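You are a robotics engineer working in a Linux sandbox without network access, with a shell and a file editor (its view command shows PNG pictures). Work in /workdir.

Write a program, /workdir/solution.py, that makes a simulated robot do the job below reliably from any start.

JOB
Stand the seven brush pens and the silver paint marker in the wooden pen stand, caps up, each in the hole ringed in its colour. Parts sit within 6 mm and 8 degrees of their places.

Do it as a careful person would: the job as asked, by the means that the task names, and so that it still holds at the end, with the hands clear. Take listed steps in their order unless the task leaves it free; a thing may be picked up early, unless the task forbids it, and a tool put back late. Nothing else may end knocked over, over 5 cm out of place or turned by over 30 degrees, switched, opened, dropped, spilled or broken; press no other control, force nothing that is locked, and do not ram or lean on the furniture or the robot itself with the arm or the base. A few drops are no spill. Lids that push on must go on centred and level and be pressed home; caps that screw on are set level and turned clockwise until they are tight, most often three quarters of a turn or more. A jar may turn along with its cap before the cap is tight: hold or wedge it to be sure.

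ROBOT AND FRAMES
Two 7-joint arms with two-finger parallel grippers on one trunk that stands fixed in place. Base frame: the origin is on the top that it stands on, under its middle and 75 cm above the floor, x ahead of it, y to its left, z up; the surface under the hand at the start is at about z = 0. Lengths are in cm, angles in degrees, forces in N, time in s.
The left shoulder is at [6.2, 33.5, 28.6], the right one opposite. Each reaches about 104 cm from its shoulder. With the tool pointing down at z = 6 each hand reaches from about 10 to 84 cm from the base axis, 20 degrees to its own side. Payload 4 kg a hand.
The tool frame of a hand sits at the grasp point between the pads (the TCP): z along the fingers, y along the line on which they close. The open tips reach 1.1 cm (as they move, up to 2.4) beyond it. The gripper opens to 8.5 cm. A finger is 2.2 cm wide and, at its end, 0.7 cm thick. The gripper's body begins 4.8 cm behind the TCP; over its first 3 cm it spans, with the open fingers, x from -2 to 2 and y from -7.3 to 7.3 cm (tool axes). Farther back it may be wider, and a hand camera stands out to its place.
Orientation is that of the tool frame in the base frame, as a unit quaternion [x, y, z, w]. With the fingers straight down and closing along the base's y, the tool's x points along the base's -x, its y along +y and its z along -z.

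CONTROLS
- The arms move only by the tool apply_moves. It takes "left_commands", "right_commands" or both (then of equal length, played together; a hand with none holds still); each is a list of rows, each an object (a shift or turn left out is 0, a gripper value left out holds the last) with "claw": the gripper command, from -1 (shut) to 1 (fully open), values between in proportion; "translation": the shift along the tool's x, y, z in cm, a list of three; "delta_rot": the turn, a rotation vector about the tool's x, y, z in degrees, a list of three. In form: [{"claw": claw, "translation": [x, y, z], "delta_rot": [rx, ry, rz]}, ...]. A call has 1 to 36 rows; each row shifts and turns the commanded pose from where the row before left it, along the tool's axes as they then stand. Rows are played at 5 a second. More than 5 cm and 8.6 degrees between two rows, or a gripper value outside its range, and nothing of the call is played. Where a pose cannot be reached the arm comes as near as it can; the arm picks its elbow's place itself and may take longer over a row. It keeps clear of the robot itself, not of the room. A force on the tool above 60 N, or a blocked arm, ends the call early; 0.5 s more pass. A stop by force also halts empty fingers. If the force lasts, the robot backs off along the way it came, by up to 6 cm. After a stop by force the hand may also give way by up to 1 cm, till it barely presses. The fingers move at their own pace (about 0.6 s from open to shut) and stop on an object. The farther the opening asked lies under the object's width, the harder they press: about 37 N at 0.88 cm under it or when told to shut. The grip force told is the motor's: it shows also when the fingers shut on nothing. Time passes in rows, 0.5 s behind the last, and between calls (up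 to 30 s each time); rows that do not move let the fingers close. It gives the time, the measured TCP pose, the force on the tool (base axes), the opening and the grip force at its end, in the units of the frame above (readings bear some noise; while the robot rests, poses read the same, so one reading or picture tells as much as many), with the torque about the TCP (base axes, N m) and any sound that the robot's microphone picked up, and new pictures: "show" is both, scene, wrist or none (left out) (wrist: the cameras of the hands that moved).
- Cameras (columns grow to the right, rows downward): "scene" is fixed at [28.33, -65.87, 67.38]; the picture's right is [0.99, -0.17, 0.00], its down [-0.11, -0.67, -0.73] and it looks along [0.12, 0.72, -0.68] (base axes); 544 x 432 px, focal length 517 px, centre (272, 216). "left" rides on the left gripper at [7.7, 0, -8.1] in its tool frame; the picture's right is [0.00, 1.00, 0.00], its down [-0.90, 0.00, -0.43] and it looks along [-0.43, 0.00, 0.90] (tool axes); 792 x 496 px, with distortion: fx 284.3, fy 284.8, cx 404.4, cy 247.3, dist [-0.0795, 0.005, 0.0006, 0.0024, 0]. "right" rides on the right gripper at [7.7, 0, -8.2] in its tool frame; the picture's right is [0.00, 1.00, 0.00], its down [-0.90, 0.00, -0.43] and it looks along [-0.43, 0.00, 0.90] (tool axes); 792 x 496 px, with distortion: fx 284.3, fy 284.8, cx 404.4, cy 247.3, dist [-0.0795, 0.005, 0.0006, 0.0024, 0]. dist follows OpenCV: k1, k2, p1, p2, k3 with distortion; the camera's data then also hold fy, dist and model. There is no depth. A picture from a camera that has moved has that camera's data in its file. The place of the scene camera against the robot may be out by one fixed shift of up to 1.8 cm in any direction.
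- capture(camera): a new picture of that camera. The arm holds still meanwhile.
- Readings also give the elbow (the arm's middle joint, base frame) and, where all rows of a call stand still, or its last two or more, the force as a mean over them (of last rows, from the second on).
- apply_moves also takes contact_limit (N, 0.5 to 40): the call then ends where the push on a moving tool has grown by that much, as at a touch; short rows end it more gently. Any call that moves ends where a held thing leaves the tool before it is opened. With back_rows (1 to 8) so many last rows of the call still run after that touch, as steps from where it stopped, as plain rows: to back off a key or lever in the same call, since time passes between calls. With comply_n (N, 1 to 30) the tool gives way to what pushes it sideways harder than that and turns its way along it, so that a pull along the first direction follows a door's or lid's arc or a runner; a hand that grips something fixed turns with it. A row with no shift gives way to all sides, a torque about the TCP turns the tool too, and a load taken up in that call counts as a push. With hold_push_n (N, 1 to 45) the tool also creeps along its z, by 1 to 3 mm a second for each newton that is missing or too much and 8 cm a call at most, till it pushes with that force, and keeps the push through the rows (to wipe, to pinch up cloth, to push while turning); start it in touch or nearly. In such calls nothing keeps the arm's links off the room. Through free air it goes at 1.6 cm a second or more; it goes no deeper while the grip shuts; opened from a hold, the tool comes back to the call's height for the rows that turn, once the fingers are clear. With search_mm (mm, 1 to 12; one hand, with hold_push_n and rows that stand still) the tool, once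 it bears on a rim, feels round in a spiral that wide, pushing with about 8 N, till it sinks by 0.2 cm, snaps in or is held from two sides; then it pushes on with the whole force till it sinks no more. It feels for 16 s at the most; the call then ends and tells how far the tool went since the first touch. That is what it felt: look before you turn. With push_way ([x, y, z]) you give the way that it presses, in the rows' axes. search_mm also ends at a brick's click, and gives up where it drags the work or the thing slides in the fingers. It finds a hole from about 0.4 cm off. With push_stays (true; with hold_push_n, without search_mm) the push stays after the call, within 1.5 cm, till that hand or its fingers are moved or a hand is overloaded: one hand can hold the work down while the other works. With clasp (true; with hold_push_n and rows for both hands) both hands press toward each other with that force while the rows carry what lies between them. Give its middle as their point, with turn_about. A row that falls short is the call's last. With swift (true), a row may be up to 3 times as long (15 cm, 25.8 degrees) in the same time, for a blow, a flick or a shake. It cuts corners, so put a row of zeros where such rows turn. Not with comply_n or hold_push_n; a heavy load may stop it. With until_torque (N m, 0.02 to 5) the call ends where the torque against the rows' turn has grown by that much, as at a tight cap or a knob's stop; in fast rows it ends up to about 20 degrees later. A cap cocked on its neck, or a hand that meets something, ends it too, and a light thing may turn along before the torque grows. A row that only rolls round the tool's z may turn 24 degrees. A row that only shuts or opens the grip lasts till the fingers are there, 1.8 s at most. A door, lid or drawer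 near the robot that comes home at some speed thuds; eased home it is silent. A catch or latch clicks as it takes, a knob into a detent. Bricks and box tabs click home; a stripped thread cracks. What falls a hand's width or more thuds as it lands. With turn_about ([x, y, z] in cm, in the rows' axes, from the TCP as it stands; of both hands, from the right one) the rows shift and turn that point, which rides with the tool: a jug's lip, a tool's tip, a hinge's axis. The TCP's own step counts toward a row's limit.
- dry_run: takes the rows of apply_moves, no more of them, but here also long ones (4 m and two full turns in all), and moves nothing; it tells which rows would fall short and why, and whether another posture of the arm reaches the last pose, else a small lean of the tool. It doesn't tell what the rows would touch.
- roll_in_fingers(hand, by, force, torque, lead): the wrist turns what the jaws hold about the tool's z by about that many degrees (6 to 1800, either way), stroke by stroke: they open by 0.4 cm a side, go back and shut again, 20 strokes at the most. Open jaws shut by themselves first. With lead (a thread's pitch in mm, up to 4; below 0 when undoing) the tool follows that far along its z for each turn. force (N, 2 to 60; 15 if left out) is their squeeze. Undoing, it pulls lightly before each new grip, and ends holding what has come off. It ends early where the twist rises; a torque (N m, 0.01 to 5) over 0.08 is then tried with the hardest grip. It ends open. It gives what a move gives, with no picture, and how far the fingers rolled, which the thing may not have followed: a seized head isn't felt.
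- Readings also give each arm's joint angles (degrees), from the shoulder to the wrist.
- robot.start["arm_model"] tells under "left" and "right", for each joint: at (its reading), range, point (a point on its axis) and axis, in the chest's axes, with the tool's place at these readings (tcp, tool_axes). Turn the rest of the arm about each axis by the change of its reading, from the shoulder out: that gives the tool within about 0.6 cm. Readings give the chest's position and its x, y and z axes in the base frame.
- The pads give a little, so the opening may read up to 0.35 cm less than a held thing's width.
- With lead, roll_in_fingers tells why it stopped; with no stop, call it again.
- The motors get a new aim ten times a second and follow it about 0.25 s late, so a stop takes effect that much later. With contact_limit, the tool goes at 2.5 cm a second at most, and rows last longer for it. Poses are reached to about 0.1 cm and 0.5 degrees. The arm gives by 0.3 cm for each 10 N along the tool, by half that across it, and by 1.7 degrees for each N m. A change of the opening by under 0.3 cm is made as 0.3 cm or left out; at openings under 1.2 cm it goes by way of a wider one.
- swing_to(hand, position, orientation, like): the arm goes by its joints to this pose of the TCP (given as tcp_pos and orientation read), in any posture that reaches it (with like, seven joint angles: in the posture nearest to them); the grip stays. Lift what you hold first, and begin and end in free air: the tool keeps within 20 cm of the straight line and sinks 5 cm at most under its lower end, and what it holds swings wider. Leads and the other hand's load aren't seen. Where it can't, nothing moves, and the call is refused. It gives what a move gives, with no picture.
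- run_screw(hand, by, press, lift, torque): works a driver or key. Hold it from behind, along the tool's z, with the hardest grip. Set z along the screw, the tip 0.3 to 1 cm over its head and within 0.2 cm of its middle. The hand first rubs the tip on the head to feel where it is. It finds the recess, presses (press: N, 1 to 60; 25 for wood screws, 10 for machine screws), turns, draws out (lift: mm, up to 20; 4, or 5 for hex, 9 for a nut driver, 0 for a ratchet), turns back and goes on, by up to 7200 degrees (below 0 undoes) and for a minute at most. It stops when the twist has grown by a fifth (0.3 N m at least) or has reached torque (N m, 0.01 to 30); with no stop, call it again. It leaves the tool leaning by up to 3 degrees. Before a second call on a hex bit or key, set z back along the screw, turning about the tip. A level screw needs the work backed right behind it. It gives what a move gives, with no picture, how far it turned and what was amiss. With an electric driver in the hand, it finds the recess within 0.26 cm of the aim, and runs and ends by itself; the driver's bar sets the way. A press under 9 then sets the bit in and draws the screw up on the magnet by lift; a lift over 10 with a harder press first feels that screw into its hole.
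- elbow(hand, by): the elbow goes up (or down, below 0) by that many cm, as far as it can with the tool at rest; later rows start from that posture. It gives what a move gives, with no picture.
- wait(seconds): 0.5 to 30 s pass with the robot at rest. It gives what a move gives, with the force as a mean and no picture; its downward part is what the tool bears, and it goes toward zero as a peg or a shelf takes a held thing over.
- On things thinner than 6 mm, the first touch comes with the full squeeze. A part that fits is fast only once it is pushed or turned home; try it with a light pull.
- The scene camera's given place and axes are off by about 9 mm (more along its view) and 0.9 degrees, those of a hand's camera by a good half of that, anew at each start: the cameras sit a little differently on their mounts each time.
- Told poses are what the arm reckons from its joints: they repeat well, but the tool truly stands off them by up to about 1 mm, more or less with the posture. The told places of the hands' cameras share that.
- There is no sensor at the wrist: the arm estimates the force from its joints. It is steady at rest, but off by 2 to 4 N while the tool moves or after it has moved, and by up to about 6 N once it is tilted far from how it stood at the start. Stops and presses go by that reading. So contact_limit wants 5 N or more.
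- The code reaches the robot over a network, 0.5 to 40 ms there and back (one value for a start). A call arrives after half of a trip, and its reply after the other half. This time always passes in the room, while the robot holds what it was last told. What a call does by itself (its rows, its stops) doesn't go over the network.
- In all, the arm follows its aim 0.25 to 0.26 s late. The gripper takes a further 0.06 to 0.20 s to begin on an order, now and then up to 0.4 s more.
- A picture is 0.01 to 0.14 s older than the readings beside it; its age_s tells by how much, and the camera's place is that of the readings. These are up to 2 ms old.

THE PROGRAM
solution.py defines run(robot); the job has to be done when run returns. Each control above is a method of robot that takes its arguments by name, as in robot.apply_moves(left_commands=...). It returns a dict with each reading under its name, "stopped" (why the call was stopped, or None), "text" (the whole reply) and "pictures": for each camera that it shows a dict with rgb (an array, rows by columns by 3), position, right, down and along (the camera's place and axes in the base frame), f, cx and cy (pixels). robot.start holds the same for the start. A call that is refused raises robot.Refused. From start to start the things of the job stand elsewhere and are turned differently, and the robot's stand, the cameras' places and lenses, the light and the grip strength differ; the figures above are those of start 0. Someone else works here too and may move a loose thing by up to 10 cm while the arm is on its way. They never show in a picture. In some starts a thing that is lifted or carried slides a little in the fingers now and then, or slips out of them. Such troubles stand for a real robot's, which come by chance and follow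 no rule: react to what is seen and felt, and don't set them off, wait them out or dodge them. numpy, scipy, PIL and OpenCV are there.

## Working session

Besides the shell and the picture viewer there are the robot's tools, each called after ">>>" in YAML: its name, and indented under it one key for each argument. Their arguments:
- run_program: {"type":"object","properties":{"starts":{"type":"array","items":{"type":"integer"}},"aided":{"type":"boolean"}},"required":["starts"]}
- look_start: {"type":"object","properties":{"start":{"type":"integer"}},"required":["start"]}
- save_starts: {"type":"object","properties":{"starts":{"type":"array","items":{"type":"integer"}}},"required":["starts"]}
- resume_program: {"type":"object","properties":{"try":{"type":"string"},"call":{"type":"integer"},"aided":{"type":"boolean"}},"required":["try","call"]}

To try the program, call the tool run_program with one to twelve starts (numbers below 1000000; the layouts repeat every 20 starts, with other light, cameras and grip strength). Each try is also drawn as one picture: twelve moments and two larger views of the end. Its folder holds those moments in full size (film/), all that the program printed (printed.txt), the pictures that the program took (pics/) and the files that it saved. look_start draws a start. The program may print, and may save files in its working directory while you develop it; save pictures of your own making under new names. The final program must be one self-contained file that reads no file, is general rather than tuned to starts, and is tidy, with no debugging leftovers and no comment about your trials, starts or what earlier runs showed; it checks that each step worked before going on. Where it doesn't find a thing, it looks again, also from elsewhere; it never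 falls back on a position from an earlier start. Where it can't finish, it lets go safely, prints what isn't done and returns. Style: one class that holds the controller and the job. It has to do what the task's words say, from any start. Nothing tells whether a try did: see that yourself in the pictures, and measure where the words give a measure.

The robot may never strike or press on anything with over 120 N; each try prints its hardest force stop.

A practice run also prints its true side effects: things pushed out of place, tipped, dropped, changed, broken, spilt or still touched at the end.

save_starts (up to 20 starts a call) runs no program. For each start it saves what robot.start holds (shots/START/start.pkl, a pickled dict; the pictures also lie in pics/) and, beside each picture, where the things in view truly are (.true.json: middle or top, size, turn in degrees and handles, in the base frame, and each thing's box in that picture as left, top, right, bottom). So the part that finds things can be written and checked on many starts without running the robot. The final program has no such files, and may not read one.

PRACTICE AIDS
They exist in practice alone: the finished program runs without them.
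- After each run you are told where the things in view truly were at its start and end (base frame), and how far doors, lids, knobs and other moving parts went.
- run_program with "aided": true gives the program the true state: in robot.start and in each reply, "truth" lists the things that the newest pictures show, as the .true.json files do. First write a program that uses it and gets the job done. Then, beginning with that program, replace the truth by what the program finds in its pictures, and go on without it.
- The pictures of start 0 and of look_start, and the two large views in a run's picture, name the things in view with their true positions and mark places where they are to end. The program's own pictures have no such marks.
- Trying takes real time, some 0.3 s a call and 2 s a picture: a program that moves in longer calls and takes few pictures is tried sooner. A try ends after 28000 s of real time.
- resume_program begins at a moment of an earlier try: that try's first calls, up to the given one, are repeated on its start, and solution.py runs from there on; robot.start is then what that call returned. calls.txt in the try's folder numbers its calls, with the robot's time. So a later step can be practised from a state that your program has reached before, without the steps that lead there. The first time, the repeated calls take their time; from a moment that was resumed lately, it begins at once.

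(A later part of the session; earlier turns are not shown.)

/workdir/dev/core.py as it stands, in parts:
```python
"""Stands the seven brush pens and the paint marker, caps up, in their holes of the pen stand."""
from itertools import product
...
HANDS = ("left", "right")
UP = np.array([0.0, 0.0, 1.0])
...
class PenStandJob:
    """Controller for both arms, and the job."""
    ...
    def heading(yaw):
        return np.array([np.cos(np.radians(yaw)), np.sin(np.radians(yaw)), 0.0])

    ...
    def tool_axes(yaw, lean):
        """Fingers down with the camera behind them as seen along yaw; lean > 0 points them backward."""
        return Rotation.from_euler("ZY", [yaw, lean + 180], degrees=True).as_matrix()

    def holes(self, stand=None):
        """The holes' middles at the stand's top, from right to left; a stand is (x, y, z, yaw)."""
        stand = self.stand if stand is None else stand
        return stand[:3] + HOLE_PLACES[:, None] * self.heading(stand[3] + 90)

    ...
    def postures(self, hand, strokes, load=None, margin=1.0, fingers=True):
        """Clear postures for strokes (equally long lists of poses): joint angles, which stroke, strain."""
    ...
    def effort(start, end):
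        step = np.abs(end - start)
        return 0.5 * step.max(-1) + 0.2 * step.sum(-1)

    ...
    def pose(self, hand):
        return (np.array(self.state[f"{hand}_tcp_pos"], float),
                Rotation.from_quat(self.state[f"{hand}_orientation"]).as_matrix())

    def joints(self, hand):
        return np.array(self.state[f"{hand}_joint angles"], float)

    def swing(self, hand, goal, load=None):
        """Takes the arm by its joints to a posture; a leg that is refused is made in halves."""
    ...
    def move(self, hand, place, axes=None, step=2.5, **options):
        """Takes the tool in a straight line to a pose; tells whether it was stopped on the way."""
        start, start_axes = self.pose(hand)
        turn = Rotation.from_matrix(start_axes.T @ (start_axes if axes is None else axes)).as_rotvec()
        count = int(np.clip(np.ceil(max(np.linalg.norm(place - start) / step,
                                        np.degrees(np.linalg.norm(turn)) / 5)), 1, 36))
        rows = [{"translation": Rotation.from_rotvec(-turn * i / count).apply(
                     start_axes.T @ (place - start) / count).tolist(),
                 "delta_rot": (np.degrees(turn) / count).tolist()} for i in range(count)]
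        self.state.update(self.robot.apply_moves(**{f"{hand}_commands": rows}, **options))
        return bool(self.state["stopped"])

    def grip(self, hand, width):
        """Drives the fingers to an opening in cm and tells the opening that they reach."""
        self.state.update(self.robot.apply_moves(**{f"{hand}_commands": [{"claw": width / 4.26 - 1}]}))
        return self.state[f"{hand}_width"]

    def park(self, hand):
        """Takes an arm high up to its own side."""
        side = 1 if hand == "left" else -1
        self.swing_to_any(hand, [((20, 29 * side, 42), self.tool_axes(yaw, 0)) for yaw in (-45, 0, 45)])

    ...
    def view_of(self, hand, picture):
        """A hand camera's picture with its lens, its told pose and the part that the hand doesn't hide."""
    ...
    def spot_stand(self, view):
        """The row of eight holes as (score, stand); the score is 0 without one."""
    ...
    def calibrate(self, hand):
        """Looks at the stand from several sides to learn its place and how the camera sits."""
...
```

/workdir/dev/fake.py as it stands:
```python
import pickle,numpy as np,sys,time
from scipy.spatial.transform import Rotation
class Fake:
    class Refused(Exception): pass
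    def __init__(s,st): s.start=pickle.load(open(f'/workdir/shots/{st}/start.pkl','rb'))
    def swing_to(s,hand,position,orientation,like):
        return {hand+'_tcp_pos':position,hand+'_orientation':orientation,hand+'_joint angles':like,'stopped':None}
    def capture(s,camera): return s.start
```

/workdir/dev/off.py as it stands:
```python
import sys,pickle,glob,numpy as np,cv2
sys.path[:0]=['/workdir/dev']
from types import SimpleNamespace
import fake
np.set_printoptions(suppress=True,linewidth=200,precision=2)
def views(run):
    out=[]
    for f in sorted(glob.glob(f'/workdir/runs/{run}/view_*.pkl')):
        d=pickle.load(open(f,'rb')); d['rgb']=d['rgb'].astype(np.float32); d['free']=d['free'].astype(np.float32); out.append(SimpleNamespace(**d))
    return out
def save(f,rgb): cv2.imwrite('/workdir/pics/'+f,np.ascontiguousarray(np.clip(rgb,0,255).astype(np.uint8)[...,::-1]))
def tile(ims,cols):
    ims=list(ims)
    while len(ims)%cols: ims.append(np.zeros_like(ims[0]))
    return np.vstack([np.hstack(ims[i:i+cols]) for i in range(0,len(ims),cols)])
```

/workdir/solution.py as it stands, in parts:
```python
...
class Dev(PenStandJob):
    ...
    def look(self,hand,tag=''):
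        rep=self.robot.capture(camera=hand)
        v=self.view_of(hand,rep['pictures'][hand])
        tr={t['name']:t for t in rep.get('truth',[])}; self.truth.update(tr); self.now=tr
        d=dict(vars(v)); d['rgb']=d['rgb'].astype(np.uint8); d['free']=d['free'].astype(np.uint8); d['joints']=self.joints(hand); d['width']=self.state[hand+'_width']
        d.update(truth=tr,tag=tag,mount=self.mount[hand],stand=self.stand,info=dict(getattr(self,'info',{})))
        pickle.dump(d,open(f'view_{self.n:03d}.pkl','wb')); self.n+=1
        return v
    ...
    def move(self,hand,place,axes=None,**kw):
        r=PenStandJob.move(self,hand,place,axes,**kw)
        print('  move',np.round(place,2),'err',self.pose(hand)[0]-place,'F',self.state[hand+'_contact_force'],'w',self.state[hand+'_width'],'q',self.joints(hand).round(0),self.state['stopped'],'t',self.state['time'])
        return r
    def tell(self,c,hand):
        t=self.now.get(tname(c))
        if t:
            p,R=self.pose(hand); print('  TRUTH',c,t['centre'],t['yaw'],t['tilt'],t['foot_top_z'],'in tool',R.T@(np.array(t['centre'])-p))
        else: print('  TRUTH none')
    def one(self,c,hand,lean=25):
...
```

View /workdir/runs/010_start0/film.png

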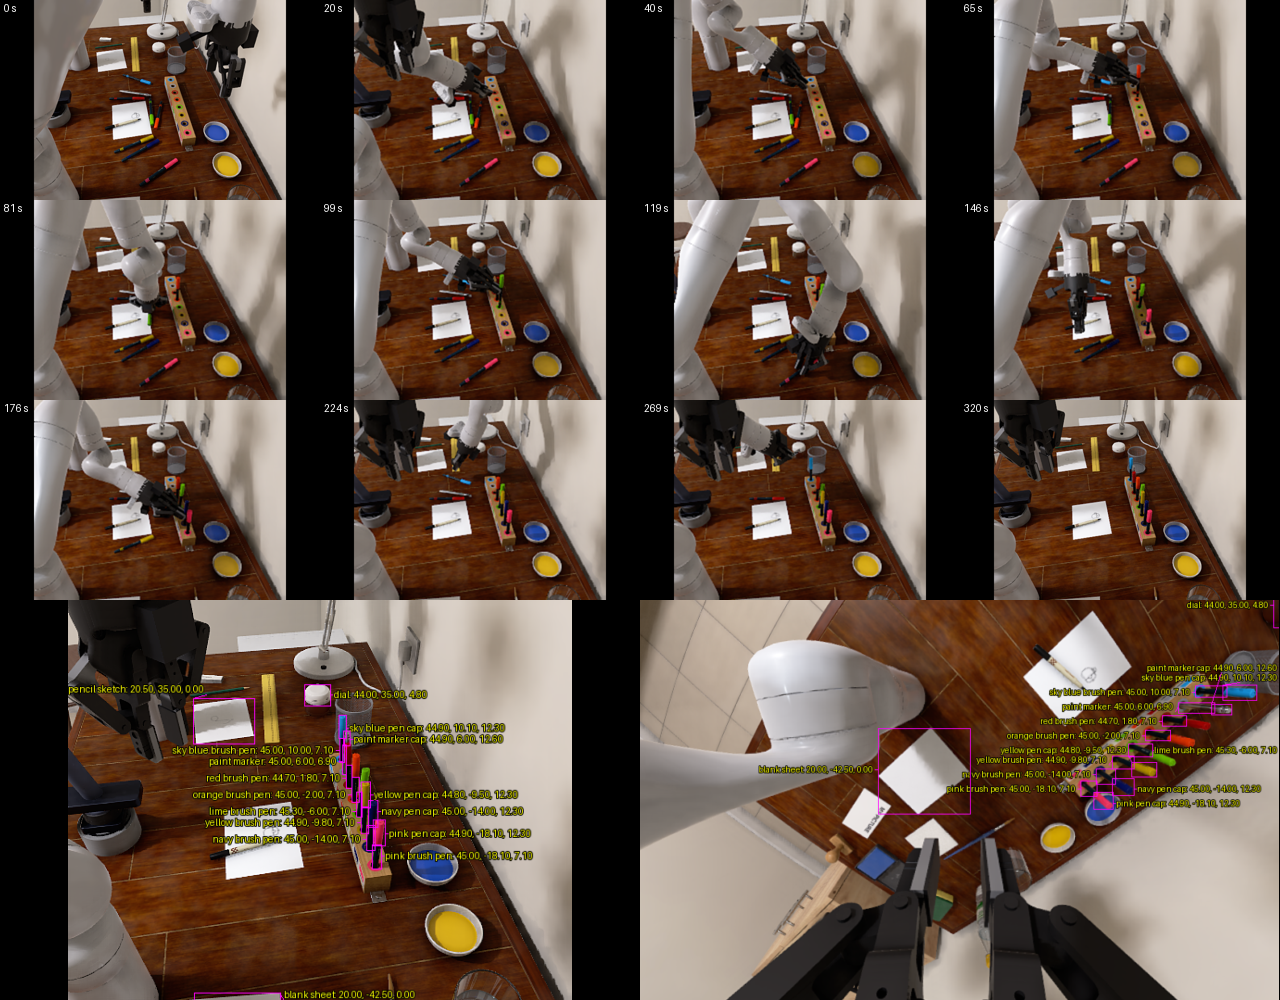

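```bash
cd /workdir/dev; cat > dbg2.py <<'E'
from off import *
V=views('010_start0')
for i,v in enumerate(V): print(i,v.hand,v.tag,v.info.get('c'),end=' | ')
sel=[v for v in V if v.info.get('c')=='yellow' and v.tag in('pre','down','lift','hover','near','back')]
save('a.png',tile([v.rgb for v in sel],2))
E
python3 dbg2.py
```

```text
0 left  None | 1 left  None | 2 left  None | 3 left  None | 4 left  None | 5 right  None | 6 right  None | 7 right  None | 8 right  None | 9 right  None | 10 right pre orange | 11 right down orange | 12 right shut orange | 13 right lift orange | 14 right hover orange | 15 right near orange | 16 right in orange | 17 right bottom orange | 18 right open orange | 19 right back orange | 20 right pre lime | 21 right down lime | 22 right shut lime | 23 right lift lime | 24 right hover lime | 25 right near lime | 26 right in lime | 27 right bottom lime | 28 right open lime | 29 right back lime | 30 right pre pink | 31 right down pink | 32 right shut pink | 33 right lift pink | 34 right hover pink | 35 right near pink | 36 right in pink | 37 right bottom pink | 38 right open pink | 39 right back pink | 40 right pre navy | 41 right down navy | 42 right shut navy | 43 right lift navy | 44 right hover navy | 45 right near navy | 46 right in navy | 47 right bottom navy | 48 right open navy | 49 right back navy | 50 right pre yellow | 51 right down yellow | 52 right shut yellow | 53 right lift yellow | 54 right hover yellow | 55 right near yellow | 56 right in yellow | 57 right bottom yellow | 58 right open yellow | 59 right back yellow | 60 left pre sky blue | 61 left down sky blue | 62 left shut sky blue | 63 left lift sky blue | 64 left hover sky blue | 65 left near sky blue | 66 left in sky blue | 67 left bottom sky blue | 68 left open sky blue | 69 left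 back sky blue | 70 left pre silver | 71 left down silver | 72 left shut silver | 73 left lift silver | 74 left hover silver | 75 left near silver | 76 left in silver | 77 left bottom silver | 78 left open silver | 79 left back silver | 80 left pre red | 81 left down red | 82 left shut red | 83 left lift red | 84 left hover red | 85 left near red | 86 left in red | 87 left bottom red | 88 left open red | 89 left back red | 
```

View /workdir/pics/a.png

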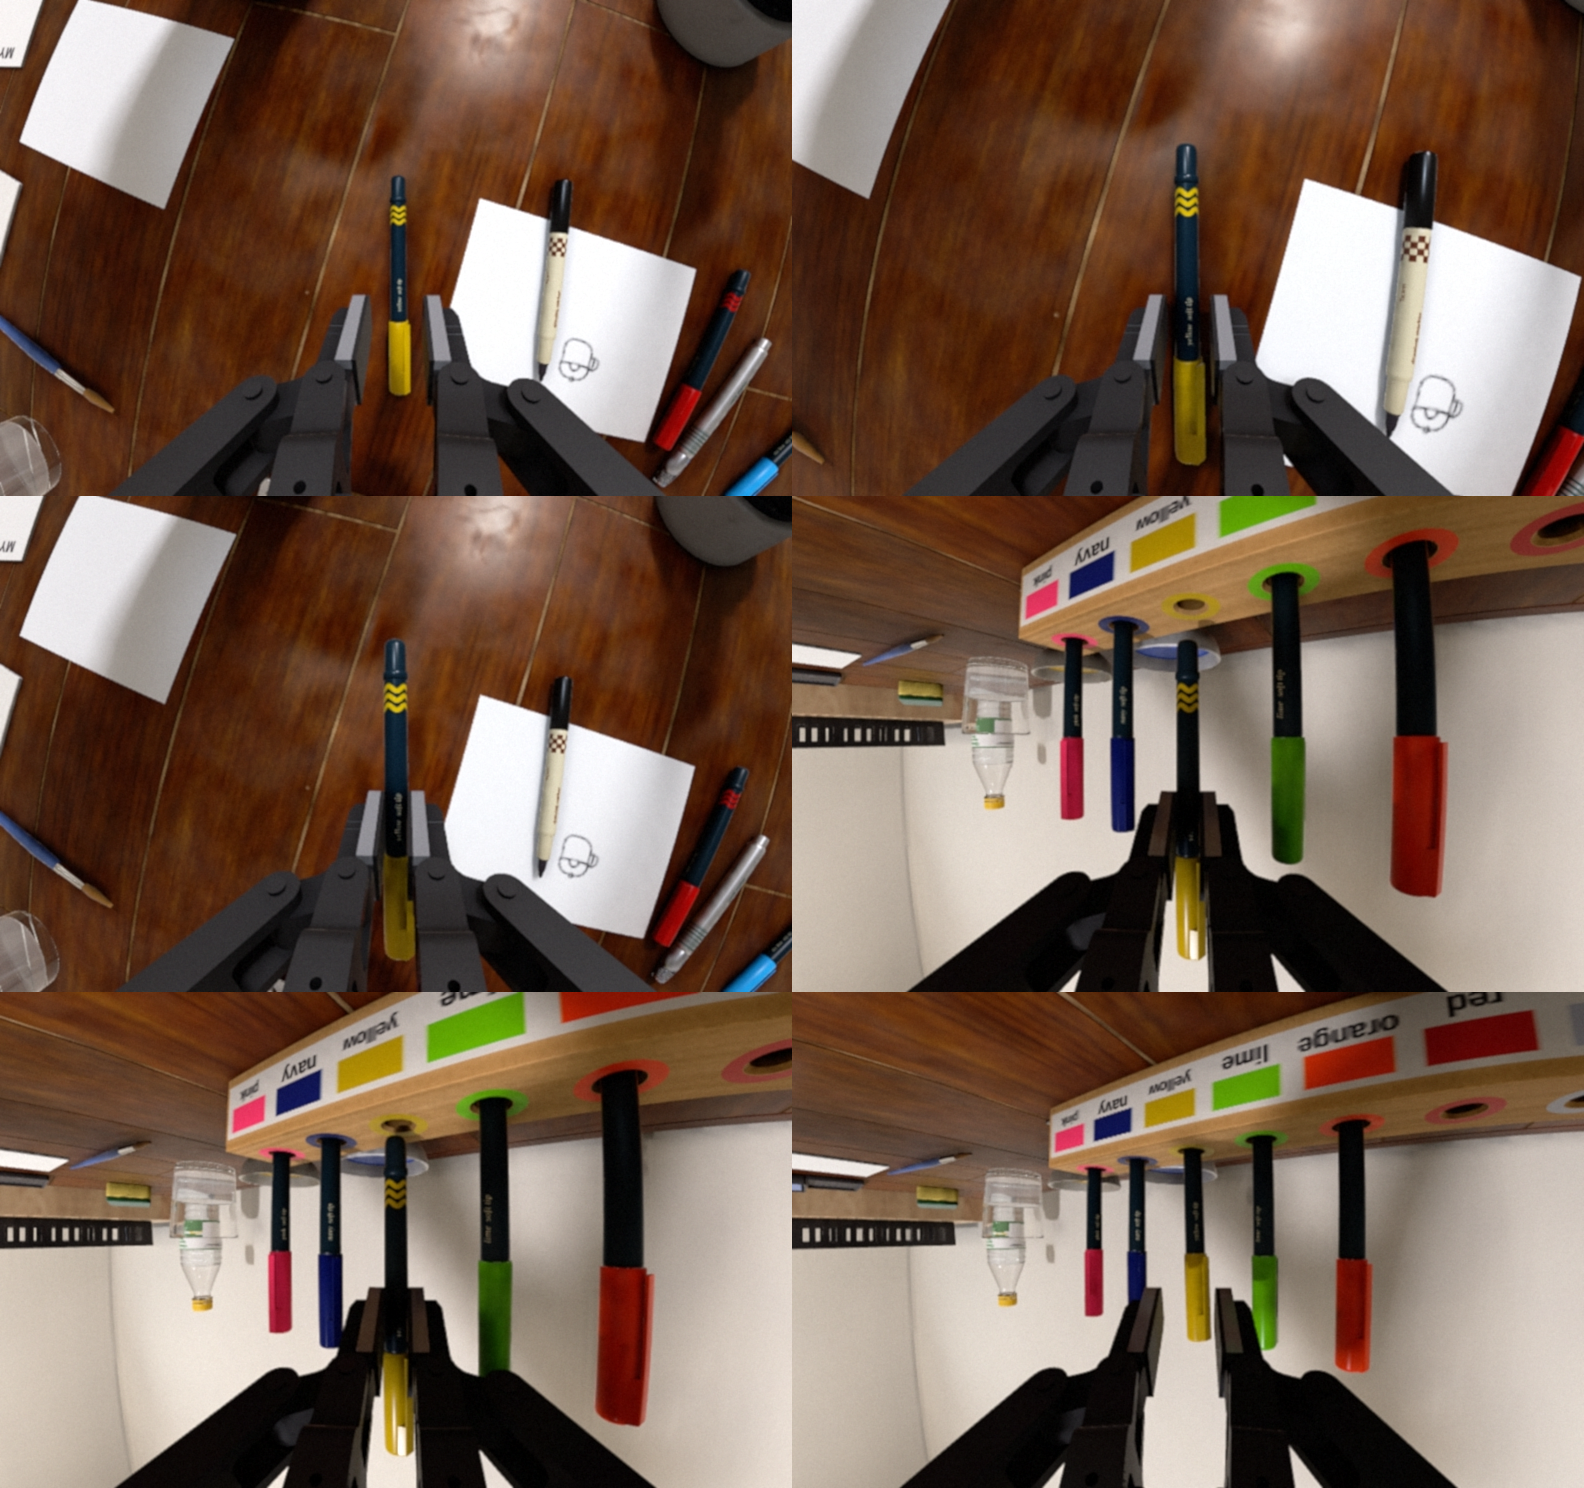

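```bash
cd /workdir; cat > dev/t2.py <<'E'

import pickle
ORDER=['pink','navy','yellow','lime','orange','red','silver','sky blue']
def tname(c): return 'paint marker' if c=='silver' else c+' brush pen'
def cname(c): return 'paint marker cap' if c=='silver' else c+' pen cap'
class Dev(PenStandJob):
    n=0; truth={}
    def look(self,hand,tag=''):
        rep=self.robot.capture(camera=hand)
        v=self.view_of(hand,rep['pictures'][hand])
        tr={t['name']:t for t in rep.get('truth',[])}; self.truth.update(tr); self.now=tr
        d=dict(vars(v)); d['rgb']=d['rgb'].astype(np.uint8); d.pop('free'); d['joints']=self.joints(hand); d['width']=self.state[hand+'_width']
        d.update(truth=tr,tag=tag,mount=self.mount[hand],stand=self.stand,info=dict(getattr(self,'info',{})))
        pickle.dump(d,open(f'view_{self.n:03d}.pkl','wb')); self.n+=1
        return v
    def move(self,hand,place,axes=None,**kw):
        r=PenStandJob.move(self,hand,place,axes,**kw)
        if r: print('    stop',np.round(place,2),'at',self.pose(hand)[0],'F',self.state[hand+'_contact_force'],'w',self.state[hand+'_width'],self.state['stopped'][:200],'t',self.state['time'])
        return r
    def tell(self,c,hand,tag):
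        t=self.now.get(tname(c)); k=self.now.get(cname(c))
        if t:
            p,R=self.pose(hand); d=R.T@(np.array(k['centre'])-t['centre']) if k else np.zeros(3)
            print('  ',tag,c,t['centre'],t['yaw'],t['tilt'],t['foot_top_z'],'in tool',R.T@(np.array(t['centre'])-p),'lean',np.degrees(np.arctan2(-d[2],-d[0])).round(1),'w',self.state[hand+'_width'])
        else: print('  ',tag,'TRUTH none','w',self.state[hand+'_width'])
    def one(self,c,hand,lean=25):
        i=ORDER.index(c); t=self.truth[tname(c)]; yaw=t['yaw']+90; half=6.3 if c=='silver' else 6.5
        tail=np.array(t['centre'])-half*self.heading(yaw); tail[2]=0
        a=np.radians(lean); zt=2.38*np.cos(a)+1.1*np.sin(a)+0.1; h=zt-0.58; s=8.3
        R=self.tool_axes(yaw,lean); G=tail+s*self.heading(yaw)+zt*UP
        J,_,S=self.postures(hand,[[(G+6*UP,R),(G,R)]],margin=0.3,fingers=False)
        hole=self.holes()[i]; heads=list(range(-30,31,15))
        def ins(hd,z): return (hole*(1,1,0)+(z+s)*UP-h*self.heading(hd),self.tool_axes(hd,lean-90))
        K,W,T=self.postures(hand,[[ins(hd,6.5),ins(hd,0.5)] for hd in heads],margin=0.3,fingers=False)
        print(c,hand,len(J),len(K))
        if not len(J) or not len(K): return
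        cost=(S+0.5*self.effort(self.joints(hand),J[:,0]))[:,None]+(T+0.3*np.abs(np.array(heads)[W]))[None]+self.effort(J[:,None,0],K[None,:,0])
        u,v=np.unravel_index(cost.argmin(),cost.shape); hd=heads[W[v]]
        self.info=dict(c=c,lean=lean,s=s,h=h)
        self.swing(hand,J[u,0]); self.look(hand,'pre'); self.tell(c,hand,'pre')
        if np.linalg.norm(np.subtract(t['centre'],self.truth[tname(c)]['centre']))>1.0:
            print('MOVED',t['centre'],t['yaw']); return self.one(c,hand,lean)
        t=self.truth[tname(c)]; yaw=t['yaw']+90
        tail=np.array(t['centre'])-half*self.heading(yaw); tail[2]=0
        R=self.tool_axes(yaw,lean); G=tail+s*self.heading(yaw)+zt*UP
        self.grip(hand,1.8)
        self.move(hand,G+1.6*UP,R)
        self.move(hand,G+0.1*UP,R,step=0.3,contact_limit=8)
        self.grip(hand,0.0)
        self.move(hand,G+6*UP,R); self.look(hand,'lift'); self.tell(c,hand,'lift')
        load=np.array([(*(R.T@(self.heading(yaw)*(x-s)-h*UP)),0.9) for x in np.arange(0.6,14,1.6)])
        self.swing(hand,K[v,0],load); self.look(hand,'hover'); self.tell(c,hand,'hover')
        if self.state[hand+'_width']<0.5:
            print('LOST',self.state['text']); self.grip(hand,2.2); self.swing(hand,J[u,0]); self.look(hand,'lost'); self.tell(c,hand,'lost'); return
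        self.move(hand,*ins(hd,4.7)); self.look(hand,'near'); self.tell(c,hand,'near')
        self.move(hand,*ins(hd,0.0),step=0.2,contact_limit=7)
        if self.pose(hand)[0][2]-s>1.2:
            self.state.update(self.robot.apply_moves(**{hand+'_commands':[{}]*5},hold_push_n=6,search_mm=3,push_way=(self.pose(hand)[1].T@-UP).tolist()))
            print('    search',self.pose(hand)[0],self.state['text'][:400],self.state['time'])
        self.look(hand,'bottom'); self.tell(c,hand,'bottom')
        self.grip(hand,2.2)
        self.move(hand,self.pose(hand)[0]-3.5*self.heading(hd)+4*UP); self.look(hand,'back'); self.tell(c,hand,'back')
        self.filled.add(i)
def run(robot):
    np.set_printoptions(suppress=True,linewidth=200,precision=2)
    j=Dev(robot); j.truth={t['name']:t for t in robot.start['truth']}
    j.stand=max((j.spot_stand(j.view_of(h,robot.start['pictures'][h])) for h in HANDS),key=lambda a:a[0])[1]
    for h in HANDS: j.grip(h,2.2)
    j.park('right'); print(j.calibrate('left'),j.stand); j.park('left'); print(j.calibrate('right'),j.stand)
    for hand,cs in (('right',('orange','lime','pink','navy','yellow')),('left',('sky blue','silver','red'))):
        for c in cs:
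            try: j.one(c,hand)
            except (j.Trouble,KeyError) as e: print('TROUBLE',e); return
        j.park(hand)
E
sed -i "s/d\['free'\]=d\['free'\].astype(np.float32); //" dev/off.py; cat dev/core.py dev/t2.py > solution.py; df -h /workdir | tail -1; du -sh runs
```

```text
/dev/vda        252G  2.0G   80G   3% /
456M	runs
```

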